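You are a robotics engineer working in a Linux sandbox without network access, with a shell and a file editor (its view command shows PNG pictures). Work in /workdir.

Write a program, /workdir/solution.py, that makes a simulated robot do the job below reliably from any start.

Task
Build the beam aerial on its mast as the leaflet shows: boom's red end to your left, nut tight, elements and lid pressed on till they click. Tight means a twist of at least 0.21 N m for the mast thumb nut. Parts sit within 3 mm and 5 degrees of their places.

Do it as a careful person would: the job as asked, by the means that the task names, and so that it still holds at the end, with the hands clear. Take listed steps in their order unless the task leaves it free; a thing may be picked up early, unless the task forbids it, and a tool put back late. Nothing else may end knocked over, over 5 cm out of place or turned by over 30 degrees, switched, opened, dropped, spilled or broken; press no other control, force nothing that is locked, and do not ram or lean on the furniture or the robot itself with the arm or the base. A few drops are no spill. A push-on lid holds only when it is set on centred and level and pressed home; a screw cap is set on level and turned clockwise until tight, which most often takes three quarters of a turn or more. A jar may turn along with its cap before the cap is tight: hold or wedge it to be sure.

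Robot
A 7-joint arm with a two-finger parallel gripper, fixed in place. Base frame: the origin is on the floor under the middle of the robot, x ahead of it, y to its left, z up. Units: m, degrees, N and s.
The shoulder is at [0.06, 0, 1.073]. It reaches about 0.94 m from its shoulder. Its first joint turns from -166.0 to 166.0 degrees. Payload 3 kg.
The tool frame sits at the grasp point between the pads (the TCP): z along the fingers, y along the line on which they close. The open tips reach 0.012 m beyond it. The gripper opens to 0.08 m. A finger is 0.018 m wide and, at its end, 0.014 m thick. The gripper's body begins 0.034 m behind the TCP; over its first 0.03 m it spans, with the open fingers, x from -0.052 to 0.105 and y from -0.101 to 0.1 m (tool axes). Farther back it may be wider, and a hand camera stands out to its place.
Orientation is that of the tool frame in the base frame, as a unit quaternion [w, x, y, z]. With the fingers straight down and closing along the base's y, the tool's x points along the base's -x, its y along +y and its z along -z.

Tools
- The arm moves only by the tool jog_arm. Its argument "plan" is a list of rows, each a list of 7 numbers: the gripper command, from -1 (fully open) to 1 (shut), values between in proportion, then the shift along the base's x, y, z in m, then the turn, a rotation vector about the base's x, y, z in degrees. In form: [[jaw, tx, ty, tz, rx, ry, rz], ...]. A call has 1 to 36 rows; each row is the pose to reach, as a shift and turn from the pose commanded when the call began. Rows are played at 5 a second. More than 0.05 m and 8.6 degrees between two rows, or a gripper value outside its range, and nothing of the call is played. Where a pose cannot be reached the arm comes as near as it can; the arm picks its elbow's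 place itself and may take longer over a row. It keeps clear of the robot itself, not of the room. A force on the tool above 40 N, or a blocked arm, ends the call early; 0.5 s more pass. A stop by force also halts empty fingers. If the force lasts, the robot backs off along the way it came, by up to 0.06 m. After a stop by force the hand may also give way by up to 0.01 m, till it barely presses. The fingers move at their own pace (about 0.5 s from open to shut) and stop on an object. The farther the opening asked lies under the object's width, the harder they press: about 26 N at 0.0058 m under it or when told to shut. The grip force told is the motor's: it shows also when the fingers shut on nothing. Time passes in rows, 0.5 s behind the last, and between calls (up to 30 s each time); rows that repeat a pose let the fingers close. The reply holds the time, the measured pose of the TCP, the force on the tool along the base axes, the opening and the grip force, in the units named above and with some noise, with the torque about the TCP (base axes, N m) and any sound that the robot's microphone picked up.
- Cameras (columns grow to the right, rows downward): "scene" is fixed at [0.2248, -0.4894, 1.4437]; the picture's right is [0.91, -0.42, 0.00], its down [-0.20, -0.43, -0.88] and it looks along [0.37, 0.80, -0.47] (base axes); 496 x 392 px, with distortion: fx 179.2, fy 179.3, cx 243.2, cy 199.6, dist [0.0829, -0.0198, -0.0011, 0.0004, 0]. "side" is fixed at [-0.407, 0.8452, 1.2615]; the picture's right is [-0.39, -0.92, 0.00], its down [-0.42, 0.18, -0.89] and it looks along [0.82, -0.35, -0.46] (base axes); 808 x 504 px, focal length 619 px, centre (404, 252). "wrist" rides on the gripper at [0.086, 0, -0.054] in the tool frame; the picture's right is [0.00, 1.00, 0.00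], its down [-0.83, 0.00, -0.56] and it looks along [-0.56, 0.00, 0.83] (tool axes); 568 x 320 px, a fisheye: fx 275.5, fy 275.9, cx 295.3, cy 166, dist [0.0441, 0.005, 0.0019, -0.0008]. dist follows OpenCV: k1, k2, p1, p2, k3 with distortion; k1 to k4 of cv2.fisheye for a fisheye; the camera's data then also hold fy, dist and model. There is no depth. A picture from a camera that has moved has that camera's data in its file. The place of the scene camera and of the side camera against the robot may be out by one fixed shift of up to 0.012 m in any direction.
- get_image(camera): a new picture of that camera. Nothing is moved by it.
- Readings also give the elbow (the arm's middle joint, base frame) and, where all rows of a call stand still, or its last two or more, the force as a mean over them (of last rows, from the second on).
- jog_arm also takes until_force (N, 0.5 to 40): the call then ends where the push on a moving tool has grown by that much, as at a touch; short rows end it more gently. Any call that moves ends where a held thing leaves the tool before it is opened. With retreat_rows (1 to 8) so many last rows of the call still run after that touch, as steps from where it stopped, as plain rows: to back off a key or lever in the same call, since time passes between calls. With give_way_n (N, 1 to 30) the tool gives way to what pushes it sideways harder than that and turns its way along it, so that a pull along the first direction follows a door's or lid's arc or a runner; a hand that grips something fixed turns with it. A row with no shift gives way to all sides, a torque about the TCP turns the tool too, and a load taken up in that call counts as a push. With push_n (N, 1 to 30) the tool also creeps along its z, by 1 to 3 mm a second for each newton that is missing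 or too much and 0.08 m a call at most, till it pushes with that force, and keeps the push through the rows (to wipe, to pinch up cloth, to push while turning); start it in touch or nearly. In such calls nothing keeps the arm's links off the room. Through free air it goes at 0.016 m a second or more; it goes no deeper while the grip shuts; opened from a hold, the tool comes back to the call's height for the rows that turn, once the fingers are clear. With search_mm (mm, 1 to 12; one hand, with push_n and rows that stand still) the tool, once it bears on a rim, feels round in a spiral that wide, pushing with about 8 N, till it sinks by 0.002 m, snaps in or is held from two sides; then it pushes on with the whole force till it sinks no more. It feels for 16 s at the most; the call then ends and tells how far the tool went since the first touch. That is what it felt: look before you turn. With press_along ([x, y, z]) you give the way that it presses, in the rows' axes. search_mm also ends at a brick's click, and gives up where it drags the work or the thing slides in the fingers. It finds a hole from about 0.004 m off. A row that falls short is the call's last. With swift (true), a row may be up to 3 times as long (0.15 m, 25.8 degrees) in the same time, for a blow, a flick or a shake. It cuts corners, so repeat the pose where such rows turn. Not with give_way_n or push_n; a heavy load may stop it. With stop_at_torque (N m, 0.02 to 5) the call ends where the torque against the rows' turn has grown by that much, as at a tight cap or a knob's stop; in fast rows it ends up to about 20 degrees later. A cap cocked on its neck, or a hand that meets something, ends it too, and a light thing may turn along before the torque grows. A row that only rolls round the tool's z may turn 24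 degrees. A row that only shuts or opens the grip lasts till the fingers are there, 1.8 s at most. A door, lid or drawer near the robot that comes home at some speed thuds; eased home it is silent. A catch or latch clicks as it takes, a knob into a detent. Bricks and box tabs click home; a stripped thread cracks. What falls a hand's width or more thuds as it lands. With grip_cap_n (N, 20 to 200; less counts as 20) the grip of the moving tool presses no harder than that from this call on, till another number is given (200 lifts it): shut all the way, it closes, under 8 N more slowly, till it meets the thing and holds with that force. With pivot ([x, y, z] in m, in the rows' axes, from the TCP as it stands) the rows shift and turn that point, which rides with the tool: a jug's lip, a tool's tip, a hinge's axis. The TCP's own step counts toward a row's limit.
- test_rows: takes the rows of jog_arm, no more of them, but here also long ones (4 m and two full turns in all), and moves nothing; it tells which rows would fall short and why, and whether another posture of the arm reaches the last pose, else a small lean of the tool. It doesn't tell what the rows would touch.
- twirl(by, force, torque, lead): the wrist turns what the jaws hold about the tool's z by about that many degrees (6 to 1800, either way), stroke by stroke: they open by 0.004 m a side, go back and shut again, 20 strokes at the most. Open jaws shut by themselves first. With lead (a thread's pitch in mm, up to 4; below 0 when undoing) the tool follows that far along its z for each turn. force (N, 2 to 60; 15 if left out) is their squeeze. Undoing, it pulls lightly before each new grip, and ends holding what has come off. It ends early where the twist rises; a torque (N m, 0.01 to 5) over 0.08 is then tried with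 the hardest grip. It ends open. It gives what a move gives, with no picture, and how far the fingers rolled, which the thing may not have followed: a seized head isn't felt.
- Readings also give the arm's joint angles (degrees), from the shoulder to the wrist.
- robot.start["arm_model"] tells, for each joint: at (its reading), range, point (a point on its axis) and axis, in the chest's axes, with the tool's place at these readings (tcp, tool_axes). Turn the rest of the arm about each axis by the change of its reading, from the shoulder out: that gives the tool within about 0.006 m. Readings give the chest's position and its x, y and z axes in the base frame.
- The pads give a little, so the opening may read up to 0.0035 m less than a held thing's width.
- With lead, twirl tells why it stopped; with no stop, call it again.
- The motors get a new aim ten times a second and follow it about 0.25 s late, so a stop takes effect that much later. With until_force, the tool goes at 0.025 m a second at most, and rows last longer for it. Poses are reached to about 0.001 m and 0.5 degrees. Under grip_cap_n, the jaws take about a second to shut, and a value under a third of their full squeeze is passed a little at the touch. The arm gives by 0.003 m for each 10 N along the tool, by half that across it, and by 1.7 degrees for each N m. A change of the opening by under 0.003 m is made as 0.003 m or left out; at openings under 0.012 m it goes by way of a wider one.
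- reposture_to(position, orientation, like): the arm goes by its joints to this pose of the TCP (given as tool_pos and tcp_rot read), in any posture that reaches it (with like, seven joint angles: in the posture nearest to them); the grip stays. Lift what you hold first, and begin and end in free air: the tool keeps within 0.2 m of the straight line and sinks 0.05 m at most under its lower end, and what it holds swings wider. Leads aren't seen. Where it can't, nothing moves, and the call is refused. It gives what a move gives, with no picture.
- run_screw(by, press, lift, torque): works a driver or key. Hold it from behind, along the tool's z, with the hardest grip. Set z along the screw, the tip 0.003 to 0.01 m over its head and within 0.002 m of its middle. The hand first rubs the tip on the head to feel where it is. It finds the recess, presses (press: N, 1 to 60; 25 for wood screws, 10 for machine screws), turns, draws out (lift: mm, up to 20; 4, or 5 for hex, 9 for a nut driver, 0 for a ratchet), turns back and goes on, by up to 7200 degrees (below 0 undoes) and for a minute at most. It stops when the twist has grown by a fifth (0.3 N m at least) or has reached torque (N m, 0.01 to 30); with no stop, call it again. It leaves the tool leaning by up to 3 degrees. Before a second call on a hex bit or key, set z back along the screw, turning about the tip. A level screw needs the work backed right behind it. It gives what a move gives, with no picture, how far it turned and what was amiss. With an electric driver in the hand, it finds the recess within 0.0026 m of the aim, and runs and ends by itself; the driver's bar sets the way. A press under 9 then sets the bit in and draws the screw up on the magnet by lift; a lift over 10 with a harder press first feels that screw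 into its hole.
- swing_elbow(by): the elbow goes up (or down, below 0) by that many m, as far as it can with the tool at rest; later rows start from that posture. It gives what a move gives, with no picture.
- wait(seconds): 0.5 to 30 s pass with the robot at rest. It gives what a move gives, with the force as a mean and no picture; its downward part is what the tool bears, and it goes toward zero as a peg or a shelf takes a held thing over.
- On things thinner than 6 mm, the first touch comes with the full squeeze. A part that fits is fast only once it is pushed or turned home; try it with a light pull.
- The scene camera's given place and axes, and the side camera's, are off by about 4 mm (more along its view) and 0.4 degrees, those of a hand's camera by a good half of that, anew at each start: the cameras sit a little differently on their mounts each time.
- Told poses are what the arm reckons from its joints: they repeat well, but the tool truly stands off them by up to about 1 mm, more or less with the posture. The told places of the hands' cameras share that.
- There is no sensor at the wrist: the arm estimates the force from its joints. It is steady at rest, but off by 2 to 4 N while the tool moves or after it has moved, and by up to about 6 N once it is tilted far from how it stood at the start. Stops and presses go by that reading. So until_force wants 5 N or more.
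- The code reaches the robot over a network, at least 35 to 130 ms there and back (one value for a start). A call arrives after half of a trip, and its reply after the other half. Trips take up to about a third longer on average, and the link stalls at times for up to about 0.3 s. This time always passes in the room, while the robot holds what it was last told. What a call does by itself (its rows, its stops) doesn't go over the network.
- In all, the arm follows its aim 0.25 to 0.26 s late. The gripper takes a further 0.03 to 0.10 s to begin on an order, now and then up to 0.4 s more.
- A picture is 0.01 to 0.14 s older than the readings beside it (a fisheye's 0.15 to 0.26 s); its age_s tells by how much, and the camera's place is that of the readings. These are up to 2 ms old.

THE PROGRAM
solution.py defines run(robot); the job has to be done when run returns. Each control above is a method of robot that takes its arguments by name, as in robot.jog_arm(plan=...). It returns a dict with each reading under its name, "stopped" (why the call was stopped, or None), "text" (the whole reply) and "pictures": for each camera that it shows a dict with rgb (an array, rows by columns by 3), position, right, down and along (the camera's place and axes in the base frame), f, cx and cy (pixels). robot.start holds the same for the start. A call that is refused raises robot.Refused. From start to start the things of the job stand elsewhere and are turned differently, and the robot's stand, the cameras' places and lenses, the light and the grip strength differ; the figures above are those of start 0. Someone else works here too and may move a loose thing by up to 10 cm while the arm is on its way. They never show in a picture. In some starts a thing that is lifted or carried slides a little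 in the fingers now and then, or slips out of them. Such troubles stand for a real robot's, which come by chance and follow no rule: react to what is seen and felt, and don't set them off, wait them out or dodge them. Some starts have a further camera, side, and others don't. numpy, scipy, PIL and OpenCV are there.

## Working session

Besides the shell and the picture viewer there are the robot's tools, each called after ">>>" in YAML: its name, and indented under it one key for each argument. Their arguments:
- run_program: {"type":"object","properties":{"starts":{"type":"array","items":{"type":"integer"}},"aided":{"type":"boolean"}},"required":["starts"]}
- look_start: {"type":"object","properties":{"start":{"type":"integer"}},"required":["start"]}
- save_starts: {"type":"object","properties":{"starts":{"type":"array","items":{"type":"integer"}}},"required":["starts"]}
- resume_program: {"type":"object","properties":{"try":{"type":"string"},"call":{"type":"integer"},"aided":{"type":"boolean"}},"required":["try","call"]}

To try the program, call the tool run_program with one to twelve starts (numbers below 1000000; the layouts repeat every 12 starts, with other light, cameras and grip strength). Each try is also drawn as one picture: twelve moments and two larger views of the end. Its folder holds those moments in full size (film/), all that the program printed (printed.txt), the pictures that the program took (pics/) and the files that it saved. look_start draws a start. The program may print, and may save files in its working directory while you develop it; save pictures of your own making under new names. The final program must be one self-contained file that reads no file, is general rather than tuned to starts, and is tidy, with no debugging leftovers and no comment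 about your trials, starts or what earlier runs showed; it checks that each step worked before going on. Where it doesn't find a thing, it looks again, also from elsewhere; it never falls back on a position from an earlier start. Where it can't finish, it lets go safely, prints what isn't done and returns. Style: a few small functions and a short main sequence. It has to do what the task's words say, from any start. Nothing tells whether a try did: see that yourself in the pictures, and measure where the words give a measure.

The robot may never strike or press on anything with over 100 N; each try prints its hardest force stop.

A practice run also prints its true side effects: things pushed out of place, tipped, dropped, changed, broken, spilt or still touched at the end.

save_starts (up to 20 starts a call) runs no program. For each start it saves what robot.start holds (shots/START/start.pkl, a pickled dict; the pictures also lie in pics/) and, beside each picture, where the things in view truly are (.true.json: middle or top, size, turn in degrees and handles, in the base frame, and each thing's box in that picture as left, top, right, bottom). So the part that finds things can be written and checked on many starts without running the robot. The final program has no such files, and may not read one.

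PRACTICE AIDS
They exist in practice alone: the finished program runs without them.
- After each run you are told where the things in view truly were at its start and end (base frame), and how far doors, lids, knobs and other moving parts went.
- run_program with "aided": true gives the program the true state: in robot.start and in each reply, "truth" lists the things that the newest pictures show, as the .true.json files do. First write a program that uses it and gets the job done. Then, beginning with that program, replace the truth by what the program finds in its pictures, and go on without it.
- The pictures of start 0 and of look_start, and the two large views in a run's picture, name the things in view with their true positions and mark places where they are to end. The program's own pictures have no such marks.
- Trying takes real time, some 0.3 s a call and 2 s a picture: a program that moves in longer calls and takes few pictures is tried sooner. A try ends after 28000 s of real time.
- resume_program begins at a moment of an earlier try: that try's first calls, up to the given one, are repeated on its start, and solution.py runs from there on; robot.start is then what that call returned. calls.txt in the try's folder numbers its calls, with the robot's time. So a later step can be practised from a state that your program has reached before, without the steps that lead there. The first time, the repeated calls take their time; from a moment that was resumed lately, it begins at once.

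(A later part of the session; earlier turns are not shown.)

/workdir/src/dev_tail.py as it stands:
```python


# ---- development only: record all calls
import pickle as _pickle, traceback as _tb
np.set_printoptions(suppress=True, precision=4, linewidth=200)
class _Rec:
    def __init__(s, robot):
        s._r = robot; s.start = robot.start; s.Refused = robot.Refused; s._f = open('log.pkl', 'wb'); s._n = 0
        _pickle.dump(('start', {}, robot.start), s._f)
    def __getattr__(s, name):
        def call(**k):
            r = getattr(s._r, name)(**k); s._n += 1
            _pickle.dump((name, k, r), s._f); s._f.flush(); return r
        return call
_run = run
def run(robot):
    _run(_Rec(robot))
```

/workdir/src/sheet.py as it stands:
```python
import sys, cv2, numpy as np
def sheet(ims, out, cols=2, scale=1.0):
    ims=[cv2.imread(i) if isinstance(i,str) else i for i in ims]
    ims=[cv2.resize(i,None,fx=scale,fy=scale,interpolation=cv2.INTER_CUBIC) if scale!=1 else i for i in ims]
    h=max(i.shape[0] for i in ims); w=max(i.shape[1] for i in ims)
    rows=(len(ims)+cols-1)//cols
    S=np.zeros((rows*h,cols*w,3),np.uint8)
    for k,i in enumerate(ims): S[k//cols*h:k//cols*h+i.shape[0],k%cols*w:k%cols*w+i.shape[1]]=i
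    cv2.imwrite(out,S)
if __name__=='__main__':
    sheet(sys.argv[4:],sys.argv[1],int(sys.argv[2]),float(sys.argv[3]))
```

```bash
cd /workdir && ls && cat build.sh && wc -l src/* && cat src/10_geometry.py src/20_pictures.py
```

```text
__pycache__
build.sh
pics
runs
shots
solution.py
src
start0
v
#!/bin/bash
# build.sh [final] [extra files]: concatenates src/NN_*.py into solution.py; without "final" the recorder is appended
cd /workdir
if [ "$1" = final ]; then cat src/[0-9][0-9]_*.py > solution.py; else cat src/[0-9][0-9]_*.py "$@" src/dev_tail.py > solution.py; fi
python3 -m py_compile solution.py && wc -l solution.py
  207 src/10_geometry.py
  112 src/20_pictures.py
  102 src/30_models.py
   84 src/40_fit.py
  102 src/45_find.py
   79 src/50_arm.py
   17 src/dev_tail.py
   17 src/dimmodels.py
   34 src/exp_base.py
   86 src/fitdims.py
   38 src/geo.py
   44 src/lab.py
   11 src/sheet.py
   18 src/x_survey.py
  951 total
"""Build the beam aerial on its mast: boom, thumb nut, eight elements, dipole lid.

Every thing is a small model of boxes and cylinders. The models are fitted to the
edges in the hand camera's pictures, and the same models serve to plan grips and
moves that keep clear of everything else.
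"""
import itertools
from dataclasses import dataclass

import cv2
import numpy as np
from scipy import ndimage
from scipy.spatial.transform import Rotation

MM = 0.001
TABLE = 0.74
UP = np.array([0.0, 0.0, 1.0])


class Trouble(Exception):
    """A step did not go as planned."""


# ---------------------------------------------------------------- poses

def pose(place=(0, 0, 0), axes=np.eye(3)):
    result = np.eye(4)
    result[:3, :3], result[:3, 3] = axes, place
    return result


def shift(x=0.0, y=0.0, z=0.0):
    return pose((x, y, z))


def turn(axis, degrees):
    i, j = {'x': (1, 2), 'y': (2, 0), 'z': (0, 1)}[axis]
    result = np.eye(4)
    result[i, i] = result[j, j] = np.cos(np.radians(degrees))
    result[j, i] = np.sin(np.radians(degrees))
    result[i, j] = -result[j, i]
    return result


def inverse(frame):
    return pose(-frame[:3, 3] @ frame[:3, :3], frame[:3, :3].T)


def apply(frame, points):
    return np.asarray(points) @ frame[:3, :3].T + frame[:3, 3]


def twist(step):
    """The pose for a shift and a rotation vector (radians)."""
    return pose(step[:3], Rotation.from_rotvec(step[3:]).as_matrix())


def unit(vectors):
    return vectors / (np.linalg.norm(vectors, axis=-1, keepdims=True) + 1e-12)


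def wrap(degrees):
    return (degrees + 180) % 360 - 180


def heading(vector):
    return np.degrees(np.arctan2(vector[1], vector[0]))


def gap(a, b):
    """Distance (m) and angle (degrees) between two poses."""
    cosine = (np.trace(a[:3, :3].T @ b[:3, :3]) - 1) / 2
    return np.linalg.norm(a[:3, 3] - b[:3, 3]), np.degrees(np.arccos(np.clip(cosine, -1, 1)))


# ---------------------------------------------------------------- shapes

@dataclass
class Solid:
    """A box, or a cylinder along its own z. Unless drawn, its edges are not looked for."""
    is_round: bool
    frame: np.ndarray
    half: np.ndarray
    paint: str
    drawn: bool = True


def box(x, y, z, paint, frame=np.eye(4), drawn=True):
    """A box from its extents in mm; a single number stands for plus and minus that much."""
    ends = np.array([(-e, e) if np.isscalar(e) else sorted(e) for e in (x, y, z)]) * MM
    return Solid(False, frame @ pose(ends.mean(1)), (ends[:, 1] - ends[:, 0]) / 2, paint, drawn)


def bar(start, end, radius, paint, drawn=True):
    """A cylinder between two points, in mm."""
    start, end = np.array(start) * MM, np.array(end) * MM
    z = unit(end - start)
    x = unit(np.cross(z, np.eye(3)[np.argmin(abs(z))]))
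    half = np.array([radius * MM, radius * MM, np.linalg.norm(end - start) / 2])
    return Solid(True, pose((start + end) / 2, np.array([x, np.cross(z, x), z]).T), half, paint, drawn)


def post(radius, low, high, paint, x=0, y=0, drawn=True):
    return bar((x, y, low), (x, y, high), radius, paint, drawn)


def spread(half, step):
    """Evenly spaced numbers within plus and minus half, ends included."""
    return np.linspace(-half, half, int(np.ceil(2 * half / step)) + 1)


def scattered(points, count):
    """So many of the points, as far apart as they can be."""
    chosen, distances = [0], np.inf
    while len(chosen) < count:
        distances = np.minimum(distances, np.linalg.norm(points - points[chosen[-1]], axis=1))
        chosen.append(distances.argmax())
    return points[chosen]


class Shape:
    def __init__(self, solids, step=2 * MM):
        self.solids, self.step = solids, step
        self.is_round = np.array([s.is_round for s in solids])
        self.axes = np.array([s.frame[:3, :3] for s in solids])
        self.centres = np.array([s.frame[:3, 3] for s in solids])
        self.half = np.array([s.half for s in solids])
        self.patches = [apply(s.frame, self._skin(s, 2 * step)) for s in solids]
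        self.skin = np.vstack(self.patches)
        self.middle = (self.skin.min(0) + self.skin.max(0)) / 2
        self.radius = np.linalg.norm(self.skin - self.middle, axis=1).max()
        edges = [(apply(s.frame, at), *(v @ s.frame[:3, :3].T for v in vectors), np.full(len(at), i))
                 for i, s in enumerate(solids) if s.drawn for at, *vectors in self._edges(s, step)]
        self.edges = [np.concatenate(column) for column in zip(*edges)]

    @staticmethod
    def _skin(solid, step):
        """Points on the surface."""
        x, y, z = (spread(h, step) for h in solid.half)
        grid = np.stack(np.meshgrid(x, y, z), -1).reshape(-1, 3)
        grid = grid[(abs(grid) > solid.half - 1e-9).any(1)]
        if solid.is_round:
            grid[:, :2] = unit(grid[:, :2]) * abs(grid[:, :2]).max(1, keepdims=True)
        return grid

    @staticmethod
    def _edges(solid, step):
        """Points on the sharp edges, with the edge's direction and the normals of its two faces."""
        eye = np.eye(3)
        if solid.is_round:
            angles = np.linspace(0, 2 * np.pi, max(8, int(2 * np.pi * solid.half[0] / step)), endpoint=False)
            out = np.stack([np.cos(angles), np.sin(angles), 0 * angles], 1)
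            for side in (-1, 1):
                cap = 0 * out + side * eye[2]
                yield out * solid.half[0] + cap * solid.half[2], np.cross(eye[2], out), cap, out
            return
        for k, a, b in itertools.product(range(3), (-1, 1), (-1, 1)):
            along = spread(solid.half[k], step)
            along = (along[1:, None] + along[:-1, None]) / 2 * eye[k]
            first, second = 0 * along + a * eye[k - 1], 0 * along + b * eye[k - 2]
            yield along + (first + second) * solid.half, 0 * along + eye[k], first, second

    def local(self, points):
        return np.matmul(points[None] - self.centres[:, None], self.axes)

    def distance(self, points):
        """Signed distance of each point from the shape."""
        local = self.local(points)
        local[self.is_round, :, 0] = np.hypot(local[self.is_round, :, 0], local[self.is_round, :, 1])
        local[self.is_round, :, 1] = 0
        over = abs(local) - self.half[:, None]
        return (np.linalg.norm(np.maximum(over, 0), axis=2) + np.minimum(over.max(2), 0)).min(0)

    def hides(self, eye, points, grow):
        """Whether the shape, grown by that much, stands between the eye and each point."""
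        start = self.local(eye[None])
        ray = self.local(points) - start + 1e-12
        half = np.maximum(self.half + grow, 1e-5)[:, None]
        one, other = (-half - start) / ray, (half - start) / ray
        enter, leave = np.minimum(one, other).max(2), np.maximum(one, other).min(2)
        a, b = (ray[..., :2] ** 2).sum(2), (ray[..., :2] * start[..., :2]).sum(2)
        square = b * b - a * ((start[..., :2] ** 2).sum(2) - half[..., 0] ** 2)
        root = np.sqrt(np.maximum(square, 0))
        enter = np.where(self.is_round[:, None], np.maximum(enter, (-b - root) / a), enter)
        leave = np.where(self.is_round[:, None], np.minimum(leave, (-b + root) / a), leave)
        return (np.maximum(enter, 0) < np.minimum(leave, 1)).any(0)

    def outline(self, eye):
        """The edges seen from the eye: points, directions, outward normals, solids, and whether each is a crease."""
        at, along, first, second, owner = self.edges
        faces = [((eye - at) * normal).sum(1) > 0 for normal in (first, second)]
        rows = [(at, along, first + second, owner, faces[0] & faces[1], faces[0] | faces[1])]
        for i in np.flatnonzero([s.is_round and s.drawn for s in self.solids]):
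            radius, _, half = self.half[i]
            seen_from = (eye - self.centres[i]) @ self.axes[i]
            reach = np.hypot(*seen_from[:2])
            z = spread(half, self.step)
            z = (z[1:, None] + z[:-1, None]) / 2 * self.axes[i][:, 2]
            for side in (-1, 1) if reach > radius else ():
                angle = np.arctan2(seen_from[1], seen_from[0]) + side * np.arccos(radius / reach)
                out = self.axes[i] @ (np.cos(angle), np.sin(angle), 0)
                rows.append((self.centres[i] + z + radius * out, 0 * z + self.axes[i][:, 2], 0 * z + out,
                             np.full(len(z), i), np.zeros(len(z), bool), np.ones(len(z), bool)))
        *columns, facing = (np.concatenate(column) for column in zip(*rows))
        columns = [column[facing] for column in columns]
        free = ~self.hides(eye, columns[0] + 0.1 * MM * columns[2], -0.02 * MM)
        return [column[free] for column in columns]


# ---------------------------------------------------------------- pictures

# Each colour as log(red/green), log(blue/green) and the mean logarithm, then how far each of them may stray.
PAINTS = {'black': (-0.07, 0.0, 3.6, 0.12, 0.15, 0.75), 'metal': (-0.04, -0.01, 5.3, 0.09, 0.1, 0.75),
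          'paper': (-0.03, -0.06, 5.2, 0.07, 0.07, 0.7), 'white': (-0.06, -0.04, 5.2, 0.08, 0.09, 0.75),
          'grey': (-0.11, 0.04, 4.8, 0.07, 0.08, 0.6), 'red': (0.9, -0.1, 4.3, 0.42, 0.25, 1.3),
          'orange': (0.49, -0.68, 4.3, 0.18, 0.35, 1.3), 'yellow': (0.08, -1.2, 4.5, 0.14, 0.42, 1.3),
          'green': (-0.67, -0.58, 4.1, 0.34, 0.22, 1.3), 'blue': (-0.44, 0.6, 4.4, 0.26, 0.2, 1.3),
          'purple': (0.3, 0.6, 4.4, 0.16, 0.34, 1.3), 'brass': (0.09, -0.62, 4.7, 0.14, 0.27, 1.0),
          'green mat': (-0.41, -0.15, 4.8, 0.13, 0.11, 0.9), 'tan mat': (0.04, -0.21, 4.9, 0.11, 0.1, 0.9),
          'blue mat': (-0.38, 0.27, 4.8, 0.13, 0.13, 0.9)}
MATS = {'green mat': -0.53, 'tan mat': 0.0, 'blue mat': 0.53}
MAT_WIDTH, BENCH_FRONT = 0.53, -0.31


def likeness(tones, paint):
    """From 0 to 1, how much these tones look like the paint."""
    colour, stray = np.array(PAINTS[paint], np.float32).reshape(2, 3)
    return 1 / (1 + (((tones - colour) / stray) ** 2).sum(-1) ** 3)


class View:
    """One picture with its camera; a hand camera's comes with its mount and with the fingers that stand in it."""

    def __init__(self, picture, mount=np.eye(4), cast=0.0, blockers=()):
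        self.told = pose(picture['position'], np.array([picture[k] for k in ('right', 'down', 'along')]).T)
        self.frame, self.blockers, self.likes = self.told @ mount, blockers, {}
        self.focal = np.array([picture['f'], picture.get('fy', picture['f'])])
        self.centre = np.array([picture['cx'], picture['cy']])
        self.is_fisheye = picture.get('model') == 'fisheye'
        self.bend = np.array(picture.get('dist', (0, 0)))[:4 if self.is_fisheye else 2]
        self.rgb = picture['rgb'].astype(np.float32)
        logs = np.log(cv2.GaussianBlur(self.rgb, (0, 0), 0.7) + 8)
        self.tones = np.dstack([logs[..., 0] - logs[..., 1], logs[..., 2] - logs[..., 1], logs.mean(2)]) - np.float32(cast)
        pixels = np.dstack(np.meshgrid(*map(np.arange, self.rgb.shape[1::-1])))
        self.open = self.inside(pixels, 2).astype(np.float32) * (1 - self.cover(blockers, 15))

    @property
    def eye(self):
        return self.frame[:3, 3]

    def project(self, points):
        local = (points - self.eye) @ self.frame[:3, :3]
        aside = np.linalg.norm(local[..., :2], axis=-1, keepdims=True) + 1e-12
        angle = np.arctan2(aside, local[..., 2:])
        radius = angle if self.is_fisheye else np.tan(np.minimum(angle, 1.1))
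        bent = radius * (1 + sum(k * radius ** (2 * i + 2) for i, k in enumerate(self.bend)))
        return local[..., :2] / aside * bent * self.focal + self.centre

    def inside(self, pixels, border=6):
        size = np.array(self.rgb.shape[1::-1])
        in_circle = np.linalg.norm(pixels - self.centre, axis=-1) < 1.1 * self.focal[0]
        return ((pixels >= border) & (pixels < size - border)).all(-1) & (in_circle | (not self.is_fisheye))

    def like(self, paint):
        if paint not in self.likes:
            self.likes[paint] = likeness(self.tones, paint)
        return self.likes[paint]

    def cover(self, items, margin):
        """1 where these shapes stand in the picture, widened by the margin (pixels); else 0."""
        mask = np.zeros(self.rgb.shape[:2], np.uint8)
        for shape, frame in items:
            for patch in shape.patches:
                cv2.fillConvexPoly(mask, cv2.convexHull(self.project(apply(frame, patch)).round().astype(np.int32)), 1)
        return cv2.dilate(mask, np.ones((2 * margin + 1,) * 2, np.uint8))


def sample(image, pixels):
    """The image's values at a table of pixels (rows by columns by 2)."""
    return cv2.remap(image, pixels.astype(np.float32), None, cv2.INTER_LINEAR, borderMode=cv2.BORDER_REPLICATE)


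def grid(xs, ys, z):
    x, y = np.meshgrid(xs, ys)
    return np.stack([x, y, 0 * x + z], -1)


def locate_bench(views):
    """The bench's frame from its three mats: x to the right, y to the back, origin amid the tan mat.

    Also tells how clearly the worst of the three showed, from 0 to 1.
    """
    cell, count = 0.01, 261
    span = (np.arange(count) - count // 2) * cell
    points = grid(span, span, TABLE)
    maps, weights = 0.0, 1e-3
    for view in views:
        pixels = view.project(points)
        tones = sample(view.tones, pixels)
        weight = view.inside(pixels)[..., None] * view.focal[0] / 200 / ((points - view.eye) ** 2).sum(2, keepdims=True)
        like = np.dstack([np.exp(-((tones[..., :2] - PAINTS[mat][:2]) ** 2).sum(2) / 0.03) for mat in MATS])
        maps, weights = maps + weight * like * (tones[..., 2:] > 4.4), weights + weight
    maps = (maps / weights).astype(np.float32)
    best = (-np.inf,)
    for yaw in range(-180, 180, 2):
        level = grid(span, span, 0)
        turned = sample(maps, apply(turn('z', yaw), level)[..., :2] / cell + count // 2)
        strips = cv2.blur(turned, (round(MAT_WIDTH / cell), 25))

        def strip(mat, x, y):
            return np.roll(strips[..., mat], (-round(y / cell), -round(x / cell)), (0, 1))

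        own = [strip(i, x, BENCH_FRONT + 0.125) for i, x in enumerate(MATS.values())]
        beyond = [strip(i, x, BENCH_FRONT - 0.125) for i, x in enumerate(MATS.values())]
        score = sum(own) + own[1] - sum(beyond)
        spot = np.unravel_index(score.argmax(), score.shape)
        if score[spot] > best[0]:
            best = score[spot], turn('z', yaw) @ shift(*level[spot][:2], TABLE), min(o[spot] for o in own)
    return best[1:]
```

```bash
cd /workdir && cat src/30_models.py src/40_fit.py
```

```text
# ---------------------------------------------------------------- models (mm)

SIDES = (-1, 1)


def element_shape(paint, length):
    """A saddle that straddles the boom (which runs along x), with its rod and its peg."""
    legs = [box(9.8, (s * 7.9, s * 12.4), (0, 10.7), paint) for s in SIDES]
    rod = bar((0, -length / 2, 18.8), (0, length / 2, 18.8), 1.8, 'brass')
    return Shape([box(9.8, 12.4, (10.7, 24.6), paint), *legs, rod, post(2.2, 3, 11, None, drawn=False)])


def dipole_shape():
    bend = [(9 * np.cos(a), 48.7 + 9 * np.sin(a)) for a in np.linspace(0, np.pi, 5)]
    solids = [box(15.7, 18.7, (10.7, 24.9), 'black'), box(13.2, 16, (24.9, 30.5), 'black')]
    for s in SIDES:
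        solids += [box(15.6, (s * 7.8, s * 12.3), (0, 10.7), 'black'), post(3, 30.5, 34, None, y=8 * s),
                   bar((9 * s, -48.7, 18.7), (9 * s, 48.7, 18.7), 1.8, 'brass')]
        solids += [bar((a[0], s * a[1], 18.7), (b[0], s * b[1], 18.7), 1.8, 'brass', drawn=False)
                   for a, b in zip(bend, bend[1:])]
    return Shape(solids)


def mast_shape():
    walls = [box(15.6, (s * 7.9, s * 12.9), (59, 70.7), 'black') for s in SIDES]
    return Shape([post(35.8, 0, 4.6, 'black'), post(10, 4.6, 50.7, None), box(15.6, 12.9, (50.7, 59), 'black'),
                  *walls, post(2.9, 59, 85.3, None)])


def finger_solids(opening):
    """In the tool frame; the first two are the pads."""
    face = opening / 2 / MM
    pads = [box(9, (s * face, s * (face + 14)), (-8, 12), None) for s in SIDES]
    return pads + [box(10, (s * (face + 3), s * (face + out)), span, None)
                   for s in SIDES for out, span in ((19, (-14, -7)), (26, (-34, -14)))]


PALM = [box(24, 102, (-46, -34), None), box(32, 102, (-130, -46), None), box((-52, -29), 17, (-84, -44), None),
        box((0, 70), (-95, 0), (-155, -110), None), post(48, -270, -105, None),
        box(15, 14, 12, None, shift(0.0915, 0, -0.066) @ turn('y', -34)), bar((85, 0, -72), (30, 0, -93), 8, None)]


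HOLES = {'white': -174, 'black': -128, 'red': -86, 'orange': -42, 'yellow': 42, 'green': 84, 'blue': 130, 'purple': 177}
ROD_LENGTHS = {'white': 124, 'red': 106, 'orange': 103, 'yellow': 100, 'green': 97, 'blue': 94, 'purple': 91}


def boom_shape():
    """x runs from the red end through the hole for the mast's stud."""
    holes = [post(2.8 if x == 0 else 2.0, -0.01, 15.01, None, x=x) for x in (0, *HOLES.values())]
    return Shape([box((-194, 196), 7.5, (0, 15), 'metal'), box((-202.5, -194), 7.8, (0, 15), 'red'), *holes])


def nut_shape():
    return Shape([post(13.6, 3.6, 14, 'black'), post(7, 0, 3.6, 'black'), post(3, -0.01, 14.01, None)])


def lid_shape():
    return Shape([box(15.9, 18.9, (0, 11.8), 'grey'), box(13.7, 16.7, (-0.01, 1), None)])


def leaflet_shape():
    """The sheet leans back on its stand; seen from the front, the strip behind its foot has the colour of paper."""
    return Shape([box(210, (0, 2), (0, 297), None, turn('x', -28)), box(205, (3, 40), (0, 1), 'paper', drawn=False),
                  box(190, (40, 170), (0, 1), None, drawn=False)], step=5 * MM)


def colour_probes(shape, rest, count=18):
    """For each paint: points within the resting shape, which must show it, and points beside it, which must not."""
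    rng, probes = np.random.default_rng(0), {}
    for paint in dict.fromkeys(s.paint for s in shape.solids if s.paint):
        within = np.vstack([apply(s.frame, rng.uniform(-1, 1, (int(1e5 * np.prod(np.sort(s.half)[1:]) ** 0.75), 3))
                                  * np.maximum(s.half * (0.8 if s.is_round else 1) - 2 * MM, 0))
                            for s in shape.solids if s.paint == paint])
        if paint == 'brass':
            within = within[Shape([s for s in shape.solids if s.paint != paint]).distance(within) > 5 * MM]
        within = apply(rest, rng.permutation(within)[:300])
        beside = np.tile(within, (8, 1)) + rng.normal(0, 16 * MM, (8 * len(within), 3)) * (1, 1, 0)
        beside = beside[abs(shape.distance(apply(inverse(rest), beside)) - 7 * MM) < 3 * MM]
        probes[paint] = scattered(within, count), scattered(beside, count)
    return probes


class Thing:
    """A model with its pose (None while it is not found) and the ways it can lie on the table."""

    def __init__(self, name, shape, rolls=(), symmetry=180):
        self.name, self.shape, self.symmetry = name, shape, symmetry
        turns = [np.eye(4)] + [turn(*roll) for roll in rolls]
        self.rests = [shift(z=-apply(t, shape.skin)[:, 2].min()) @ t for t in turns]
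        self.probes = [colour_probes(shape, rest) for rest in self.rests]
        self.pose = None


def make_things():
    tumbles = ('y', 90), ('y', 180)
    things = [Thing('mast', mast_shape()), Thing('leaflet', leaflet_shape(), symmetry=360),
              Thing('boom', boom_shape(), [('x', 90)], symmetry=360), Thing('black', dipole_shape(), tumbles),
              *(Thing(paint, element_shape(paint, length), tumbles) for paint, length in ROD_LENGTHS.items()),
              Thing('nut', nut_shape(), tumbles, symmetry=0), Thing('lid', lid_shape(), [*tumbles, ('x', 90)])]
    return {thing.name: thing for thing in things}


# ---------------------------------------------------------------- fitting models to edges

FLAT = np.array([20 * MM, 20 * MM, 1e-6, 1e-6, 1e-6, 0.3])


def seen_outline(view, shape, frame, blockers):
    """The shape's outline in its own frame, as far as the view shows it."""
    outline = shape.outline(apply(inverse(frame), view.eye))
    points = apply(frame, outline[0])
    shown = view.inside(view.project(points))
    for other, where in (*blockers, *view.blockers):
        if shown.any() and not (other is shape):
            back = inverse(where)
            shown[shown] = ~other.hides(apply(back, view.eye), apply(back, points[shown]), 0)
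    return [column[shown] for column in outline]


def match_edges(view, frame, outline, reach):
    """For each outline point: its place, how its pixel follows it, the way to the picture's edge, and a weight."""
    at, along, out, _, crease = outline
    points = apply(frame, at)
    pixels = view.project(points)
    slopes = np.stack([view.project(points + 1e-5 * axis) - pixels for axis in np.eye(3)], 2) / 1e-5
    tangent = unit(np.einsum('nij,nj->ni', slopes, along @ frame[:3, :3].T))
    normal = tangent[:, ::-1] * (1, -1)
    steps = np.arange(-reach - 1.5, reach + 1.6, 0.5)
    line = pixels[:, None] + steps[:, None] * normal[:, None]
    profile = sum(sample(view.rgb, line + k * tangent[:, None]) for k in (-1, 0, 1)) / 3
    contrast = np.linalg.norm(profile[:, 4:] - profile[:, :-4], axis=2) / (profile[:, 2:-2].mean(2) + 40)
    before, peak, after, steps = contrast[:, :-2], contrast[:, 1:-1], contrast[:, 2:], steps[3:-3]
    merit = np.minimum(peak, 0.3 + 0.1 * peak) * (peak >= after) * (peak > before) * np.exp(-1.4 * (steps / reach) ** 2)
    best = np.arange(len(at)), merit.argmax(1)
    fine = np.clip((before - after)[best] / ((before - 2 * peak + after)[best] - 1e-9), -2, 2) / 4
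    weight = np.clip((peak[best] - 0.05) / 0.25, 0, 1) * (merit[best] > 0) * np.where(crease, 0.4, 1)
    return points, np.einsum('ni,nij->nj', normal, slopes), steps[best[1]] + fine, weight


def normal_equations(view, frame, outline, reach):
    """For a step of the thing (about its origin, base axes) and one of the camera (its own axes)."""
    points, slopes, offsets, weights = match_edges(view, frame, outline, reach)
    axes = view.frame[:3, :3]
    rows = np.hstack([slopes, np.cross(points - frame[:3, 3], slopes),
                      -slopes @ axes, -np.cross(points - view.eye, slopes) @ axes, offsets[:, None]])
    return rows.T @ (rows * (weights / (1 + (offsets / (0.35 * reach)) ** 2))[:, None])


def nudged(frame, step):
    return pose(frame[:3, 3] + step[:3], twist(step)[:3, :3] @ frame[:3, :3])


def fit(shape, frame, views, blockers=(), freedom=FLAT, reach=6):
    """The pose that lays the shape's outline on the pictures' edges; freedom holds it near the given one."""
    total = np.zeros(6)
    for i, reach in enumerate(np.round(2 * np.geomspace(reach, 1.5, 8)) / 2):
        now = nudged(frame, total)
        if i % 4 == 0:
            outlines = [(view, seen_outline(view, shape, now, blockers)) for view in views]
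        sums = sum((normal_equations(view, now, o, reach) for view, o in outlines if len(o[0])), np.zeros((13, 13)))
        stiffness = 4 / np.square(freedom)
        total += np.linalg.solve(sums[:6, :6] + np.diag(stiffness), sums[:6, 12] - stiffness * total)
    return nudged(frame, total)


def calibrate(things, views):
    """The hand camera's true place against the told one, from the same things seen from many places."""
    mount = inverse(views[0].told) @ views[0].frame
    blockers = [(thing.shape, thing.pose) for thing in things]
    outlines = [[seen_outline(view, thing.shape, thing.pose, blockers) for view in views] for thing in things]
    for reach in (5, 4, 3, 3, 2, 2, 1.5, 1.5):
        size = 6 * len(things) + 7
        sums = np.diag(np.r_[np.tile(1 / FLAT ** 2, len(things)), [1e5] * 3, [1e4] * 3, 0])
        for i, thing in enumerate(things):
            own = np.ix_(*[np.r_[6 * i:6 * i + 6, size - 7:size]] * 2)
            for view, outline in zip(views, outlines[i]):
                sums[own] += normal_equations(view, thing.pose, outline, reach) if len(outline[0]) else 0
        *steps, camera = np.linalg.solve(sums[:-1, :-1], sums[:-1, -1]).reshape(-1, 6)
        mount = mount @ twist(camera)
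        for thing, step in zip(things, steps):
            thing.pose = nudged(thing.pose, step)
        for view in views:
            view.frame = view.told @ mount
    return mount
```

```bash
cd /workdir && cat src/45_find.py src/50_arm.py src/dev_tail.py src/lab.py src/x_survey.py
```

```text
# ---------------------------------------------------------------- finding things

CELL = 3 * MM


def edge_support(shape, frame, views, blockers=()):
    """The share of the outline that lies on edges in the pictures, and how many points of it they show."""
    hits = count = 0.0
    for view in views:
        outline = seen_outline(view, shape, frame, blockers)
        if len(outline[0]):
            _, _, offsets, weights = match_edges(view, frame, outline, 3)
            hits += (weights * np.exp(-offsets ** 2 / 1.5)).sum()
            count += np.where(outline[4], 0.4, 1).sum()
    return hits / max(count, 1), count


class ColourField:
    """How much each cell above a part of the bench looks like a paint, averaged over the views."""

    def __init__(self, views, frame, half_x, half_y):
        self.views, self.frame, self.tones, self.layers = views, frame, {}, {}
        self.xs, self.ys = (CELL * np.arange(-(h // CELL), h // CELL + 1) for h in (half_x, half_y))
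        self.pad = 80

    def layer(self, paint, level):
        if level not in self.tones:
            points = apply(self.frame, grid(self.xs, self.ys, level * CELL))
            self.tones[level] = [view.project(points).astype(np.float32) for view in self.views]
        if (paint, level) not in self.layers:
            weights = [sample(view.open, pixels) for view, pixels in zip(self.views, self.tones[level])]
            likes = [sample(view.like(paint), pixels) for view, pixels in zip(self.views, self.tones[level])]
            mean = (sum(w * like for w, like in zip(weights, likes)) + 0.1) / (sum(weights) + 0.2)
            self.layers[paint, level] = np.pad(mean, self.pad, constant_values=0.5)
        return self.layers[paint, level]

    def mean(self, paint, points):
        """For each cell, the mean over the points, taken as offsets from it."""
        total = np.zeros((len(self.ys), len(self.xs)), np.float32)
        for x, y, level in (points / CELL).round().astype(int):
            total += self.layer(paint, level)[self.pad + y:, self.pad + x:][:len(self.ys), :len(self.xs)]
        return total / len(points)

    def guesses(self, thing, rest, probes):
        """The three most likely poses of the thing lying that way, each with its score."""
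        best = best_yaw = 0.0
        full = thing.symmetry if abs(rest[2, 2]) > 0.9 else 360
        for yaw in np.arange(0, max(full, 1), np.degrees(1.5 * CELL / thing.shape.radius)):
            score, *more = (self.mean(paint, apply(turn('z', yaw), within)) - self.mean(paint, apply(turn('z', yaw), beside))
                            for paint, (within, beside) in probes.items())
            score = score * (0.6 + 0.5 * more[0]) if more else score
            best, best_yaw = np.maximum(best, score), np.where(score > best, yaw, best_yaw)
        for _ in range(3):
            y, x = np.unravel_index(best.argmax(), best.shape)
            yield best[y, x], self.frame @ shift(self.xs[x], self.ys[y]) @ turn('z', best_yaw[y, x]) @ rest
            cv2.circle(best, (int(x), int(y)), 10, 0, -1)


def find(thing, field, others):
    """The thing's best pose in the field, with a merit from 0 to 1."""
    guesses = sorted((g for way in zip(thing.rests, thing.probes) for g in field.guesses(thing, *way)), key=lambda g: -g[0])
    results = []
    for score, frame in guesses:
        if score > max(0.12, 0.55 * guesses[0][0]):
            frame = fit(thing.shape, frame, field.views, others, reach=24 if thing.name == 'leaflet' else 6)
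            middle = apply(frame, thing.shape.middle)
            if all(shape.distance(apply(inverse(where), middle[None]))[0] > 5 * MM for shape, where in others):
                share, count = edge_support(thing.shape, frame, field.views, others)
                share *= (1.0 if frame[2, 2] > 0.9 else 0.96) * count / (count + 20)
                results.append((share * min(1, 0.4 + score), (share - 0.4) * count, middle, frame))
                print(thing.name, round(score, 2), round(share, 2), round(results[-1][1]), middle, frame[2, 2].round()) if VERBOSE else 0
    if not results:
        return 0.0, None
    merit, _, place, _ = max(results, key=lambda result: result[0])
    return merit, max((r for r in results if r[0] > 0.8 * merit and np.linalg.norm(r[2] - place) < 0.02), key=lambda r: r[1])[3]
VERBOSE = False


def survey_heights(views, bench, items):
    """Points on all that stands about and has no model: whatever space no view has looked through to a bare mat."""
    step, top = 5 * MM, 0.11
    xs, ys = np.arange(-0.56, 0.56, step), np.arange(BENCH_FRONT - 0.2, 0.45, step)
    floor = grid(xs, ys, 0)
    levels = np.arange(0, top, step)
    free = np.zeros((len(levels), *floor.shape[:2]), bool)
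    for view in views:
        pixels = view.project(apply(bench, floor))
        known = sample(view.cover(items, 5).astype(np.float32), pixels) > 0.5
        bare = sum(sample(view.like(mat), pixels) * (abs(xs - x) < MAT_WIDTH / 2 + 0.04) for mat, x in MATS.items()) > 0.3
        clear = (bare | known | (floor[..., 1] < BENCH_FRONT + 0.03)) & (sample(view.open, pixels) > 0.5)
        clear = cv2.morphologyEx(clear.astype(np.uint8), cv2.MORPH_OPEN, np.ones((3, 3), np.uint8))
        eye = apply(inverse(bench), view.eye)
        for i, z in enumerate(levels[levels < eye[2] - 0.05]):
            through = eye[:2] + (floor[..., :2] - eye[:2]) * eye[2] / (eye[2] - z)
            free[i] |= cv2.remap(clear, ((through - (xs[0], ys[0])) / step).astype(np.float32), None, cv2.INTER_NEAREST) > 0
    solid = ~np.logical_or.accumulate(free) & (floor[..., 1] > BENCH_FRONT + 0.03)
    solid &= cv2.morphologyEx(solid[0].astype(np.uint8), cv2.MORPH_OPEN, np.ones((2, 2), np.uint8)) > 0
    level, row, column = np.nonzero(solid & ~ndimage.binary_erosion(solid, border_value=0))
    survey_heights.map = solid.sum(0)
    return apply(bench, np.c_[xs[column], ys[row], levels[level] + step])


# ---------------------------------------------------------------- the arm

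SHOULDER = np.array([0.06, 0.0, 1.073])
UPPER_ARM, FOREARM, FOREARM_DIP = 0.3266, 0.3928, np.radians(12.1)
DOWN = pose(axes=np.diag([-1.0, 1.0, -1.0]))
CAMERA = shift(0.086, 0, -0.054) @ turn('y', -34.2)


def attitude(yaw, tilt):
    """The tool with its camera looking along that heading; a tilt above 0 raises the camera."""
    return turn('z', yaw) @ DOWN @ turn('y', tilt)


def posture(tool):
    """With the elbow up: the wrist's place, the last joint's angle, and the slack (below 0: out of reach)."""
    x, y, z, place = tool[:3].T
    flange = place - 0.2069 * z - SHOULDER
    crank = unit(flange * (1, 1, 0))
    for _ in range(4):
        span = flange - 0.088 * crank
        reach, ahead = np.linalg.norm(span), unit(span * (1, 1, 0))
        corner = np.arccos(min(1, (FOREARM ** 2 + reach ** 2 - UPPER_ARM ** 2) / (2 * FOREARM * reach)))
        pitch = np.arcsin(span[2] / reach) - corner - FOREARM_DIP
        forearm, back = ahead * np.cos(pitch) + UP * np.sin(pitch), UP * np.cos(pitch) - ahead * np.sin(pitch)
        crank = forearm + max(0, 0.2 + back @ z) * back
        crank = unit(crank - (crank @ z) * z)
    roll = wrap(np.degrees(np.arctan2(crank @ y, -crank @ x)) + 45) - 45
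    bend = np.degrees(np.arctan2(-back @ z, forearm @ z))
    sway = np.degrees(np.arcsin(abs(ahead[0] * z[1] - ahead[1] * z[0])))
    slack = min((0.708 - reach) / 0.04, (reach - 0.26) / 0.04, (bend + 8 - 0.3 * sway) / 20, (156 - abs(roll + 45)) / 20)
    return SHOULDER + span, roll, slack


def between(start, end, step, angle):
    """Poses along a straight move, turning the way round that the last joint can go."""
    (wrist_a, roll_a, _), (wrist_b, roll_b, _) = posture(start), posture(end)
    yaw = wrap(heading(wrist_b - SHOULDER) - heading(wrist_a - SHOULDER)) - (roll_b - roll_a)
    plain = heading(end[:3, 1]) - heading(start[:3, 1])
    yaw += wrap(plain - yaw)
    lean = Rotation.from_matrix((inverse(start) @ turn('z', -yaw) @ end)[:3, :3]).as_rotvec()
    way = end[:3, 3] - start[:3, 3]
    count = int(np.ceil(max(np.linalg.norm(way) / step, (abs(yaw) + np.degrees(np.linalg.norm(lean))) / angle, 1)))
    return [pose(start[:3, 3] + f * way, (turn('z', f * yaw) @ start @ twist([0, 0, 0, *(f * lean)]))[:3, :3])
            for f in np.arange(1, count + 1) / count]


class Arm:
    def __init__(self, robot):
        self.robot, self.opening = robot, 0.08
        self.note(robot.start)

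    def note(self, reply):
        self.reply = reply
        self.tool = pose(reply['tool_pos'], Rotation.from_quat(np.roll(reply['tcp_rot'], -1)).as_matrix())
        return reply

    def jog(self, steps, **options):
        jaw = float(np.clip(1 - self.opening / 0.04, -1, 1))
        return self.note(self.robot.jog_arm(plan=[[jaw, *map(float, step)] for step in steps], **options))

    def move(self, *goals, step=0.04, **options):
        """Go through these poses in straight lines."""
        path = [self.tool]
        for goal in goals:
            path += between(path[-1], goal, step, 6.5) + [goal]
        path = path[1:-1]
        while path:
            count = next((i for i, p in enumerate(path) if i == 36 or gap(p, self.tool)[1] > 120), len(path))
            self.jog([(*(p[:3, 3] - self.tool[:3, 3]),
                       *Rotation.from_matrix(p[:3, :3] @ self.tool[:3, :3].T).as_rotvec(degrees=True))
                      for p in path[:count]], **options)
            if self.reply['stopped']:
                return
            path = path[count:]

    def picture(self, camera='wrist'):
        return View(self.robot.get_image(camera=camera)['pictures'][camera])


# ---- development only: record all calls
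import pickle as _pickle, traceback as _tb
np.set_printoptions(suppress=True, precision=4, linewidth=200)
class _Rec:
    def __init__(s, robot):
        s._r = robot; s.start = robot.start; s.Refused = robot.Refused; s._f = open('log.pkl', 'wb'); s._n = 0
        _pickle.dump(('start', {}, robot.start), s._f)
    def __getattr__(s, name):
        def call(**k):
            r = getattr(s._r, name)(**k); s._n += 1
            _pickle.dump((name, k, r), s._f); s._f.flush(); return r
        return call
_run = run
def run(robot):
    _run(_Rec(robot))
# offline helpers: exec the production pieces, load logs
import glob, pickle, sys, time
sys.path.insert(0,'/workdir/src')
for _f in sorted(glob.glob('/workdir/src/[0-9][0-9]_*.py')): exec(compile(open(_f).read(),_f,'exec'))
from sheet import sheet
np.set_printoptions(suppress=True,precision=3,linewidth=200)
def load(run):
    out=[]
    with open(f'/workdir/runs/{run}/log.pkl','rb') as f:
        while True:
            try: out.append(pickle.load(f))
            except Exception: return out
def views_of(log,cam='wrist'):
    V=[]; last=None
    for n,k,r in log:
        if 'tool_pos' in r: last=r
        if n=='get_image' and k['camera']==cam:
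            tool=pose(last['tool_pos'],Rotation.from_quat(np.roll(last['tcp_rot'],-1)).as_matrix()); v=View(r['pictures'][cam],blockers=[(Shape(finger_solids(last['width'])),tool)] if cam=='wrist' else ()); v.tool=tool; v.width=last['width']; v.truth=r.get('truth'); V.append(v)
    return V
def truth_of(log):
    d={}
    for n,k,r in log:
        T=r.get('truth') or []
        for t in (T['things'] if isinstance(T,dict) else T): d[t['name']]=t
    return d
def bgr(v,g=.75): return (255*(v.rgb[...,::-1]/255.)**g).astype(np.uint8)
NAMES={'aerial boom':'boom','mast thumb nut':'nut','dipole lid':'lid','beam aerial leaflet':'leaflet'}
def truth_poses(T,things):
    P={}
    for k,t in T.items():
        n=NAMES.get(k,k.split()[0] if 'element' in k else None)
        if not n: continue
        th=things[n]; r=th.rests[1] if t['tilt']==90 and len(th.rests)>1 else th.rests[0]
        F=turn('z',t['yaw'])@r; c=np.array(t['centre']); m=apply(F,th.shape.middle)
        P[n]=shift(c[0]-m[0],c[1]-m[1],TABLE)@F
    return P
def draw(v,items,centre=None,w=284,h=160,sc=2):
    c=np.array([284,160]) if centre is None else v.project(np.array(centre))
    x0=int(np.clip(c[0]-w,0,v.rgb.shape[1]-2*w)); y0=int(np.clip(c[1]-h,0,v.rgb.shape[0]-2*h))
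    im=cv2.resize(bgr(v)[y0:y0+2*h,x0:x0+2*w],None,fx=sc,fy=sc,interpolation=cv2.INTER_CUBIC)
    for sh,T in items:
        at=seen_outline(v,sh,T,items)[0]
        for q in (v.project(apply(T,at))-(x0,y0)+.5)*sc-.5: cv2.circle(im,(int(round(q[0])),int(round(q[1]))),1 if sc>2 else 0,(255,0,255),-1)
    return im


def run(robot):
    arm = Arm(robot)
    bench, q = locate_bench([View(p) for p in robot.start['pictures'].values()])
    print('bench', bench[:3, 3], heading(bench[:3, 0]), q)
    for u, v, dist, yaw, tilt in ((0, -.13, .38, 0, 20), (-.19, -.10, .29, 25, 10), (-.15, .05, .31, 0, 0), (.15, .05, .31, 0, 0), (.21, -.10, .29, -25, 10), (0.0, -.10, .27, -75, 10), (0, -.10, .27, 75, 10), (0, -.03, .2, 20, 5)):
        target = apply(bench, (u, v, 0))
        cam = pose(target, (attitude(heading(bench[:3, 1]) + yaw, tilt) @ CAMERA)[:3, :3]) @ shift(z=-dist)
        tool = cam @ inverse(CAMERA)
        while np.linalg.norm(posture(tool)[0] - SHOULDER) > 0.69:
            tool = pose(-0.01 * unit((tool[:3, 3] - SHOULDER) * (1, 1, 0))) @ tool
        arm.move(tool)
        arm.note(robot.wait(seconds=0.5))
        arm.picture()
        w, roll, slack = posture(arm.tool)
        print(round(arm.reply['t']), np.round((arm.tool - tool)[:3, 3] / MM, 1), round(roll), round(slack, 1), arm.reply['joint angles'], arm.reply['stopped'])
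    arm.picture('scene')
```

```bash
cd /workdir; cat /tmp/a.py; cat /tmp/par.sh
```

```text
exec(open('/workdir/src/lab.py').read())
ref=pickle.load(open('v/ref2.pkl','rb'))
def err(th,a,b):
    if a is None: return 999,0
    d=np.linalg.norm(apply(a,th.shape.middle)-apply(b,th.shape.middle))*1e3
    ang=0 if th.symmetry==0 and abs(a[2,2]-b[2,2])<.1 else min(gap(a,b@turn('z',k))[1] for k in ((0,180) if th.symmetry==180 else (0,)))
    return d,ang
for i in map(int,sys.argv[1:]):
    L=load(f'009_start{i}'); V=views_of(L); things=make_things(); M,P=ref[i]
    bench,_=locate_bench([View(p) for p in L[0][2]['pictures'].values()])
    pts=apply(bench,grid(np.linspace(-.2,.2,20),np.linspace(-.25,0,20),0))
    cast=np.median(np.vstack([sample(v.tones,v.project(pts))[sample(v.open,v.project(pts))>.9] for v in V]),0)-PAINTS['tan mat'][:3]
    for v in V: v.tones-=np.float32(cast)
    t0=time.time(); F=ColourField(V,bench@shift(0,-.05),.45,.29); use=[]
    for n in ('black','red','orange','yellow','green','blue','purple'):
        m,things[n].pose=find(things[n],F,[])
        if m>.25: use.append(things[n])
    for k in range(3): M1=calibrate(use,V)
    F=ColourField(V,bench@shift(0,-.05),.45,.29); others=[]; line=''
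    for n,th in things.items():
        VERBOSE=len(sys.argv)==2
        m,T=find(th,F,others); th.pose=T
        if T is not None: others.append((th.shape,T))
        d,a=err(th,T,P[n]); line+=f'{n} {m:.2f}'+(f'!!{d:.0f}/{a:.0f} ' if d>6 or a>5 else ' ')
    M2=calibrate([t for t in things.values() if t.pose is not None and t.name!='leaflet'],V)
    print(i,round(time.time()-t0,1),(M1-M)[:3,3].round(4)*1e3,(M2-M)[:3,3].round(4)*1e3,line)
    t0=time.time(); H=survey_heights(V,bench,[(t.shape,t.pose) for t in things.values() if t.pose is not None]); print('   hull',len(H),round(time.time()-t0,1))
    cv2.imwrite(f'/tmp/h{i}.png',cv2.applyColorMap((survey_heights.map[::-1]*11).astype(np.uint8),cv2.COLORMAP_TURBO))
    pickle.dump((bench,M2,cast,{n:t.pose for n,t in things.items()},H),open(f'v/world{i}.pkl','wb'))
python3 $1 0 1 2 3 4 5 > /tmp/o1 2>&1 & python3 $1 6 7 8 9 10 11 > /tmp/o2 2>&1; wait; cat /tmp/o1 /tmp/o2
```

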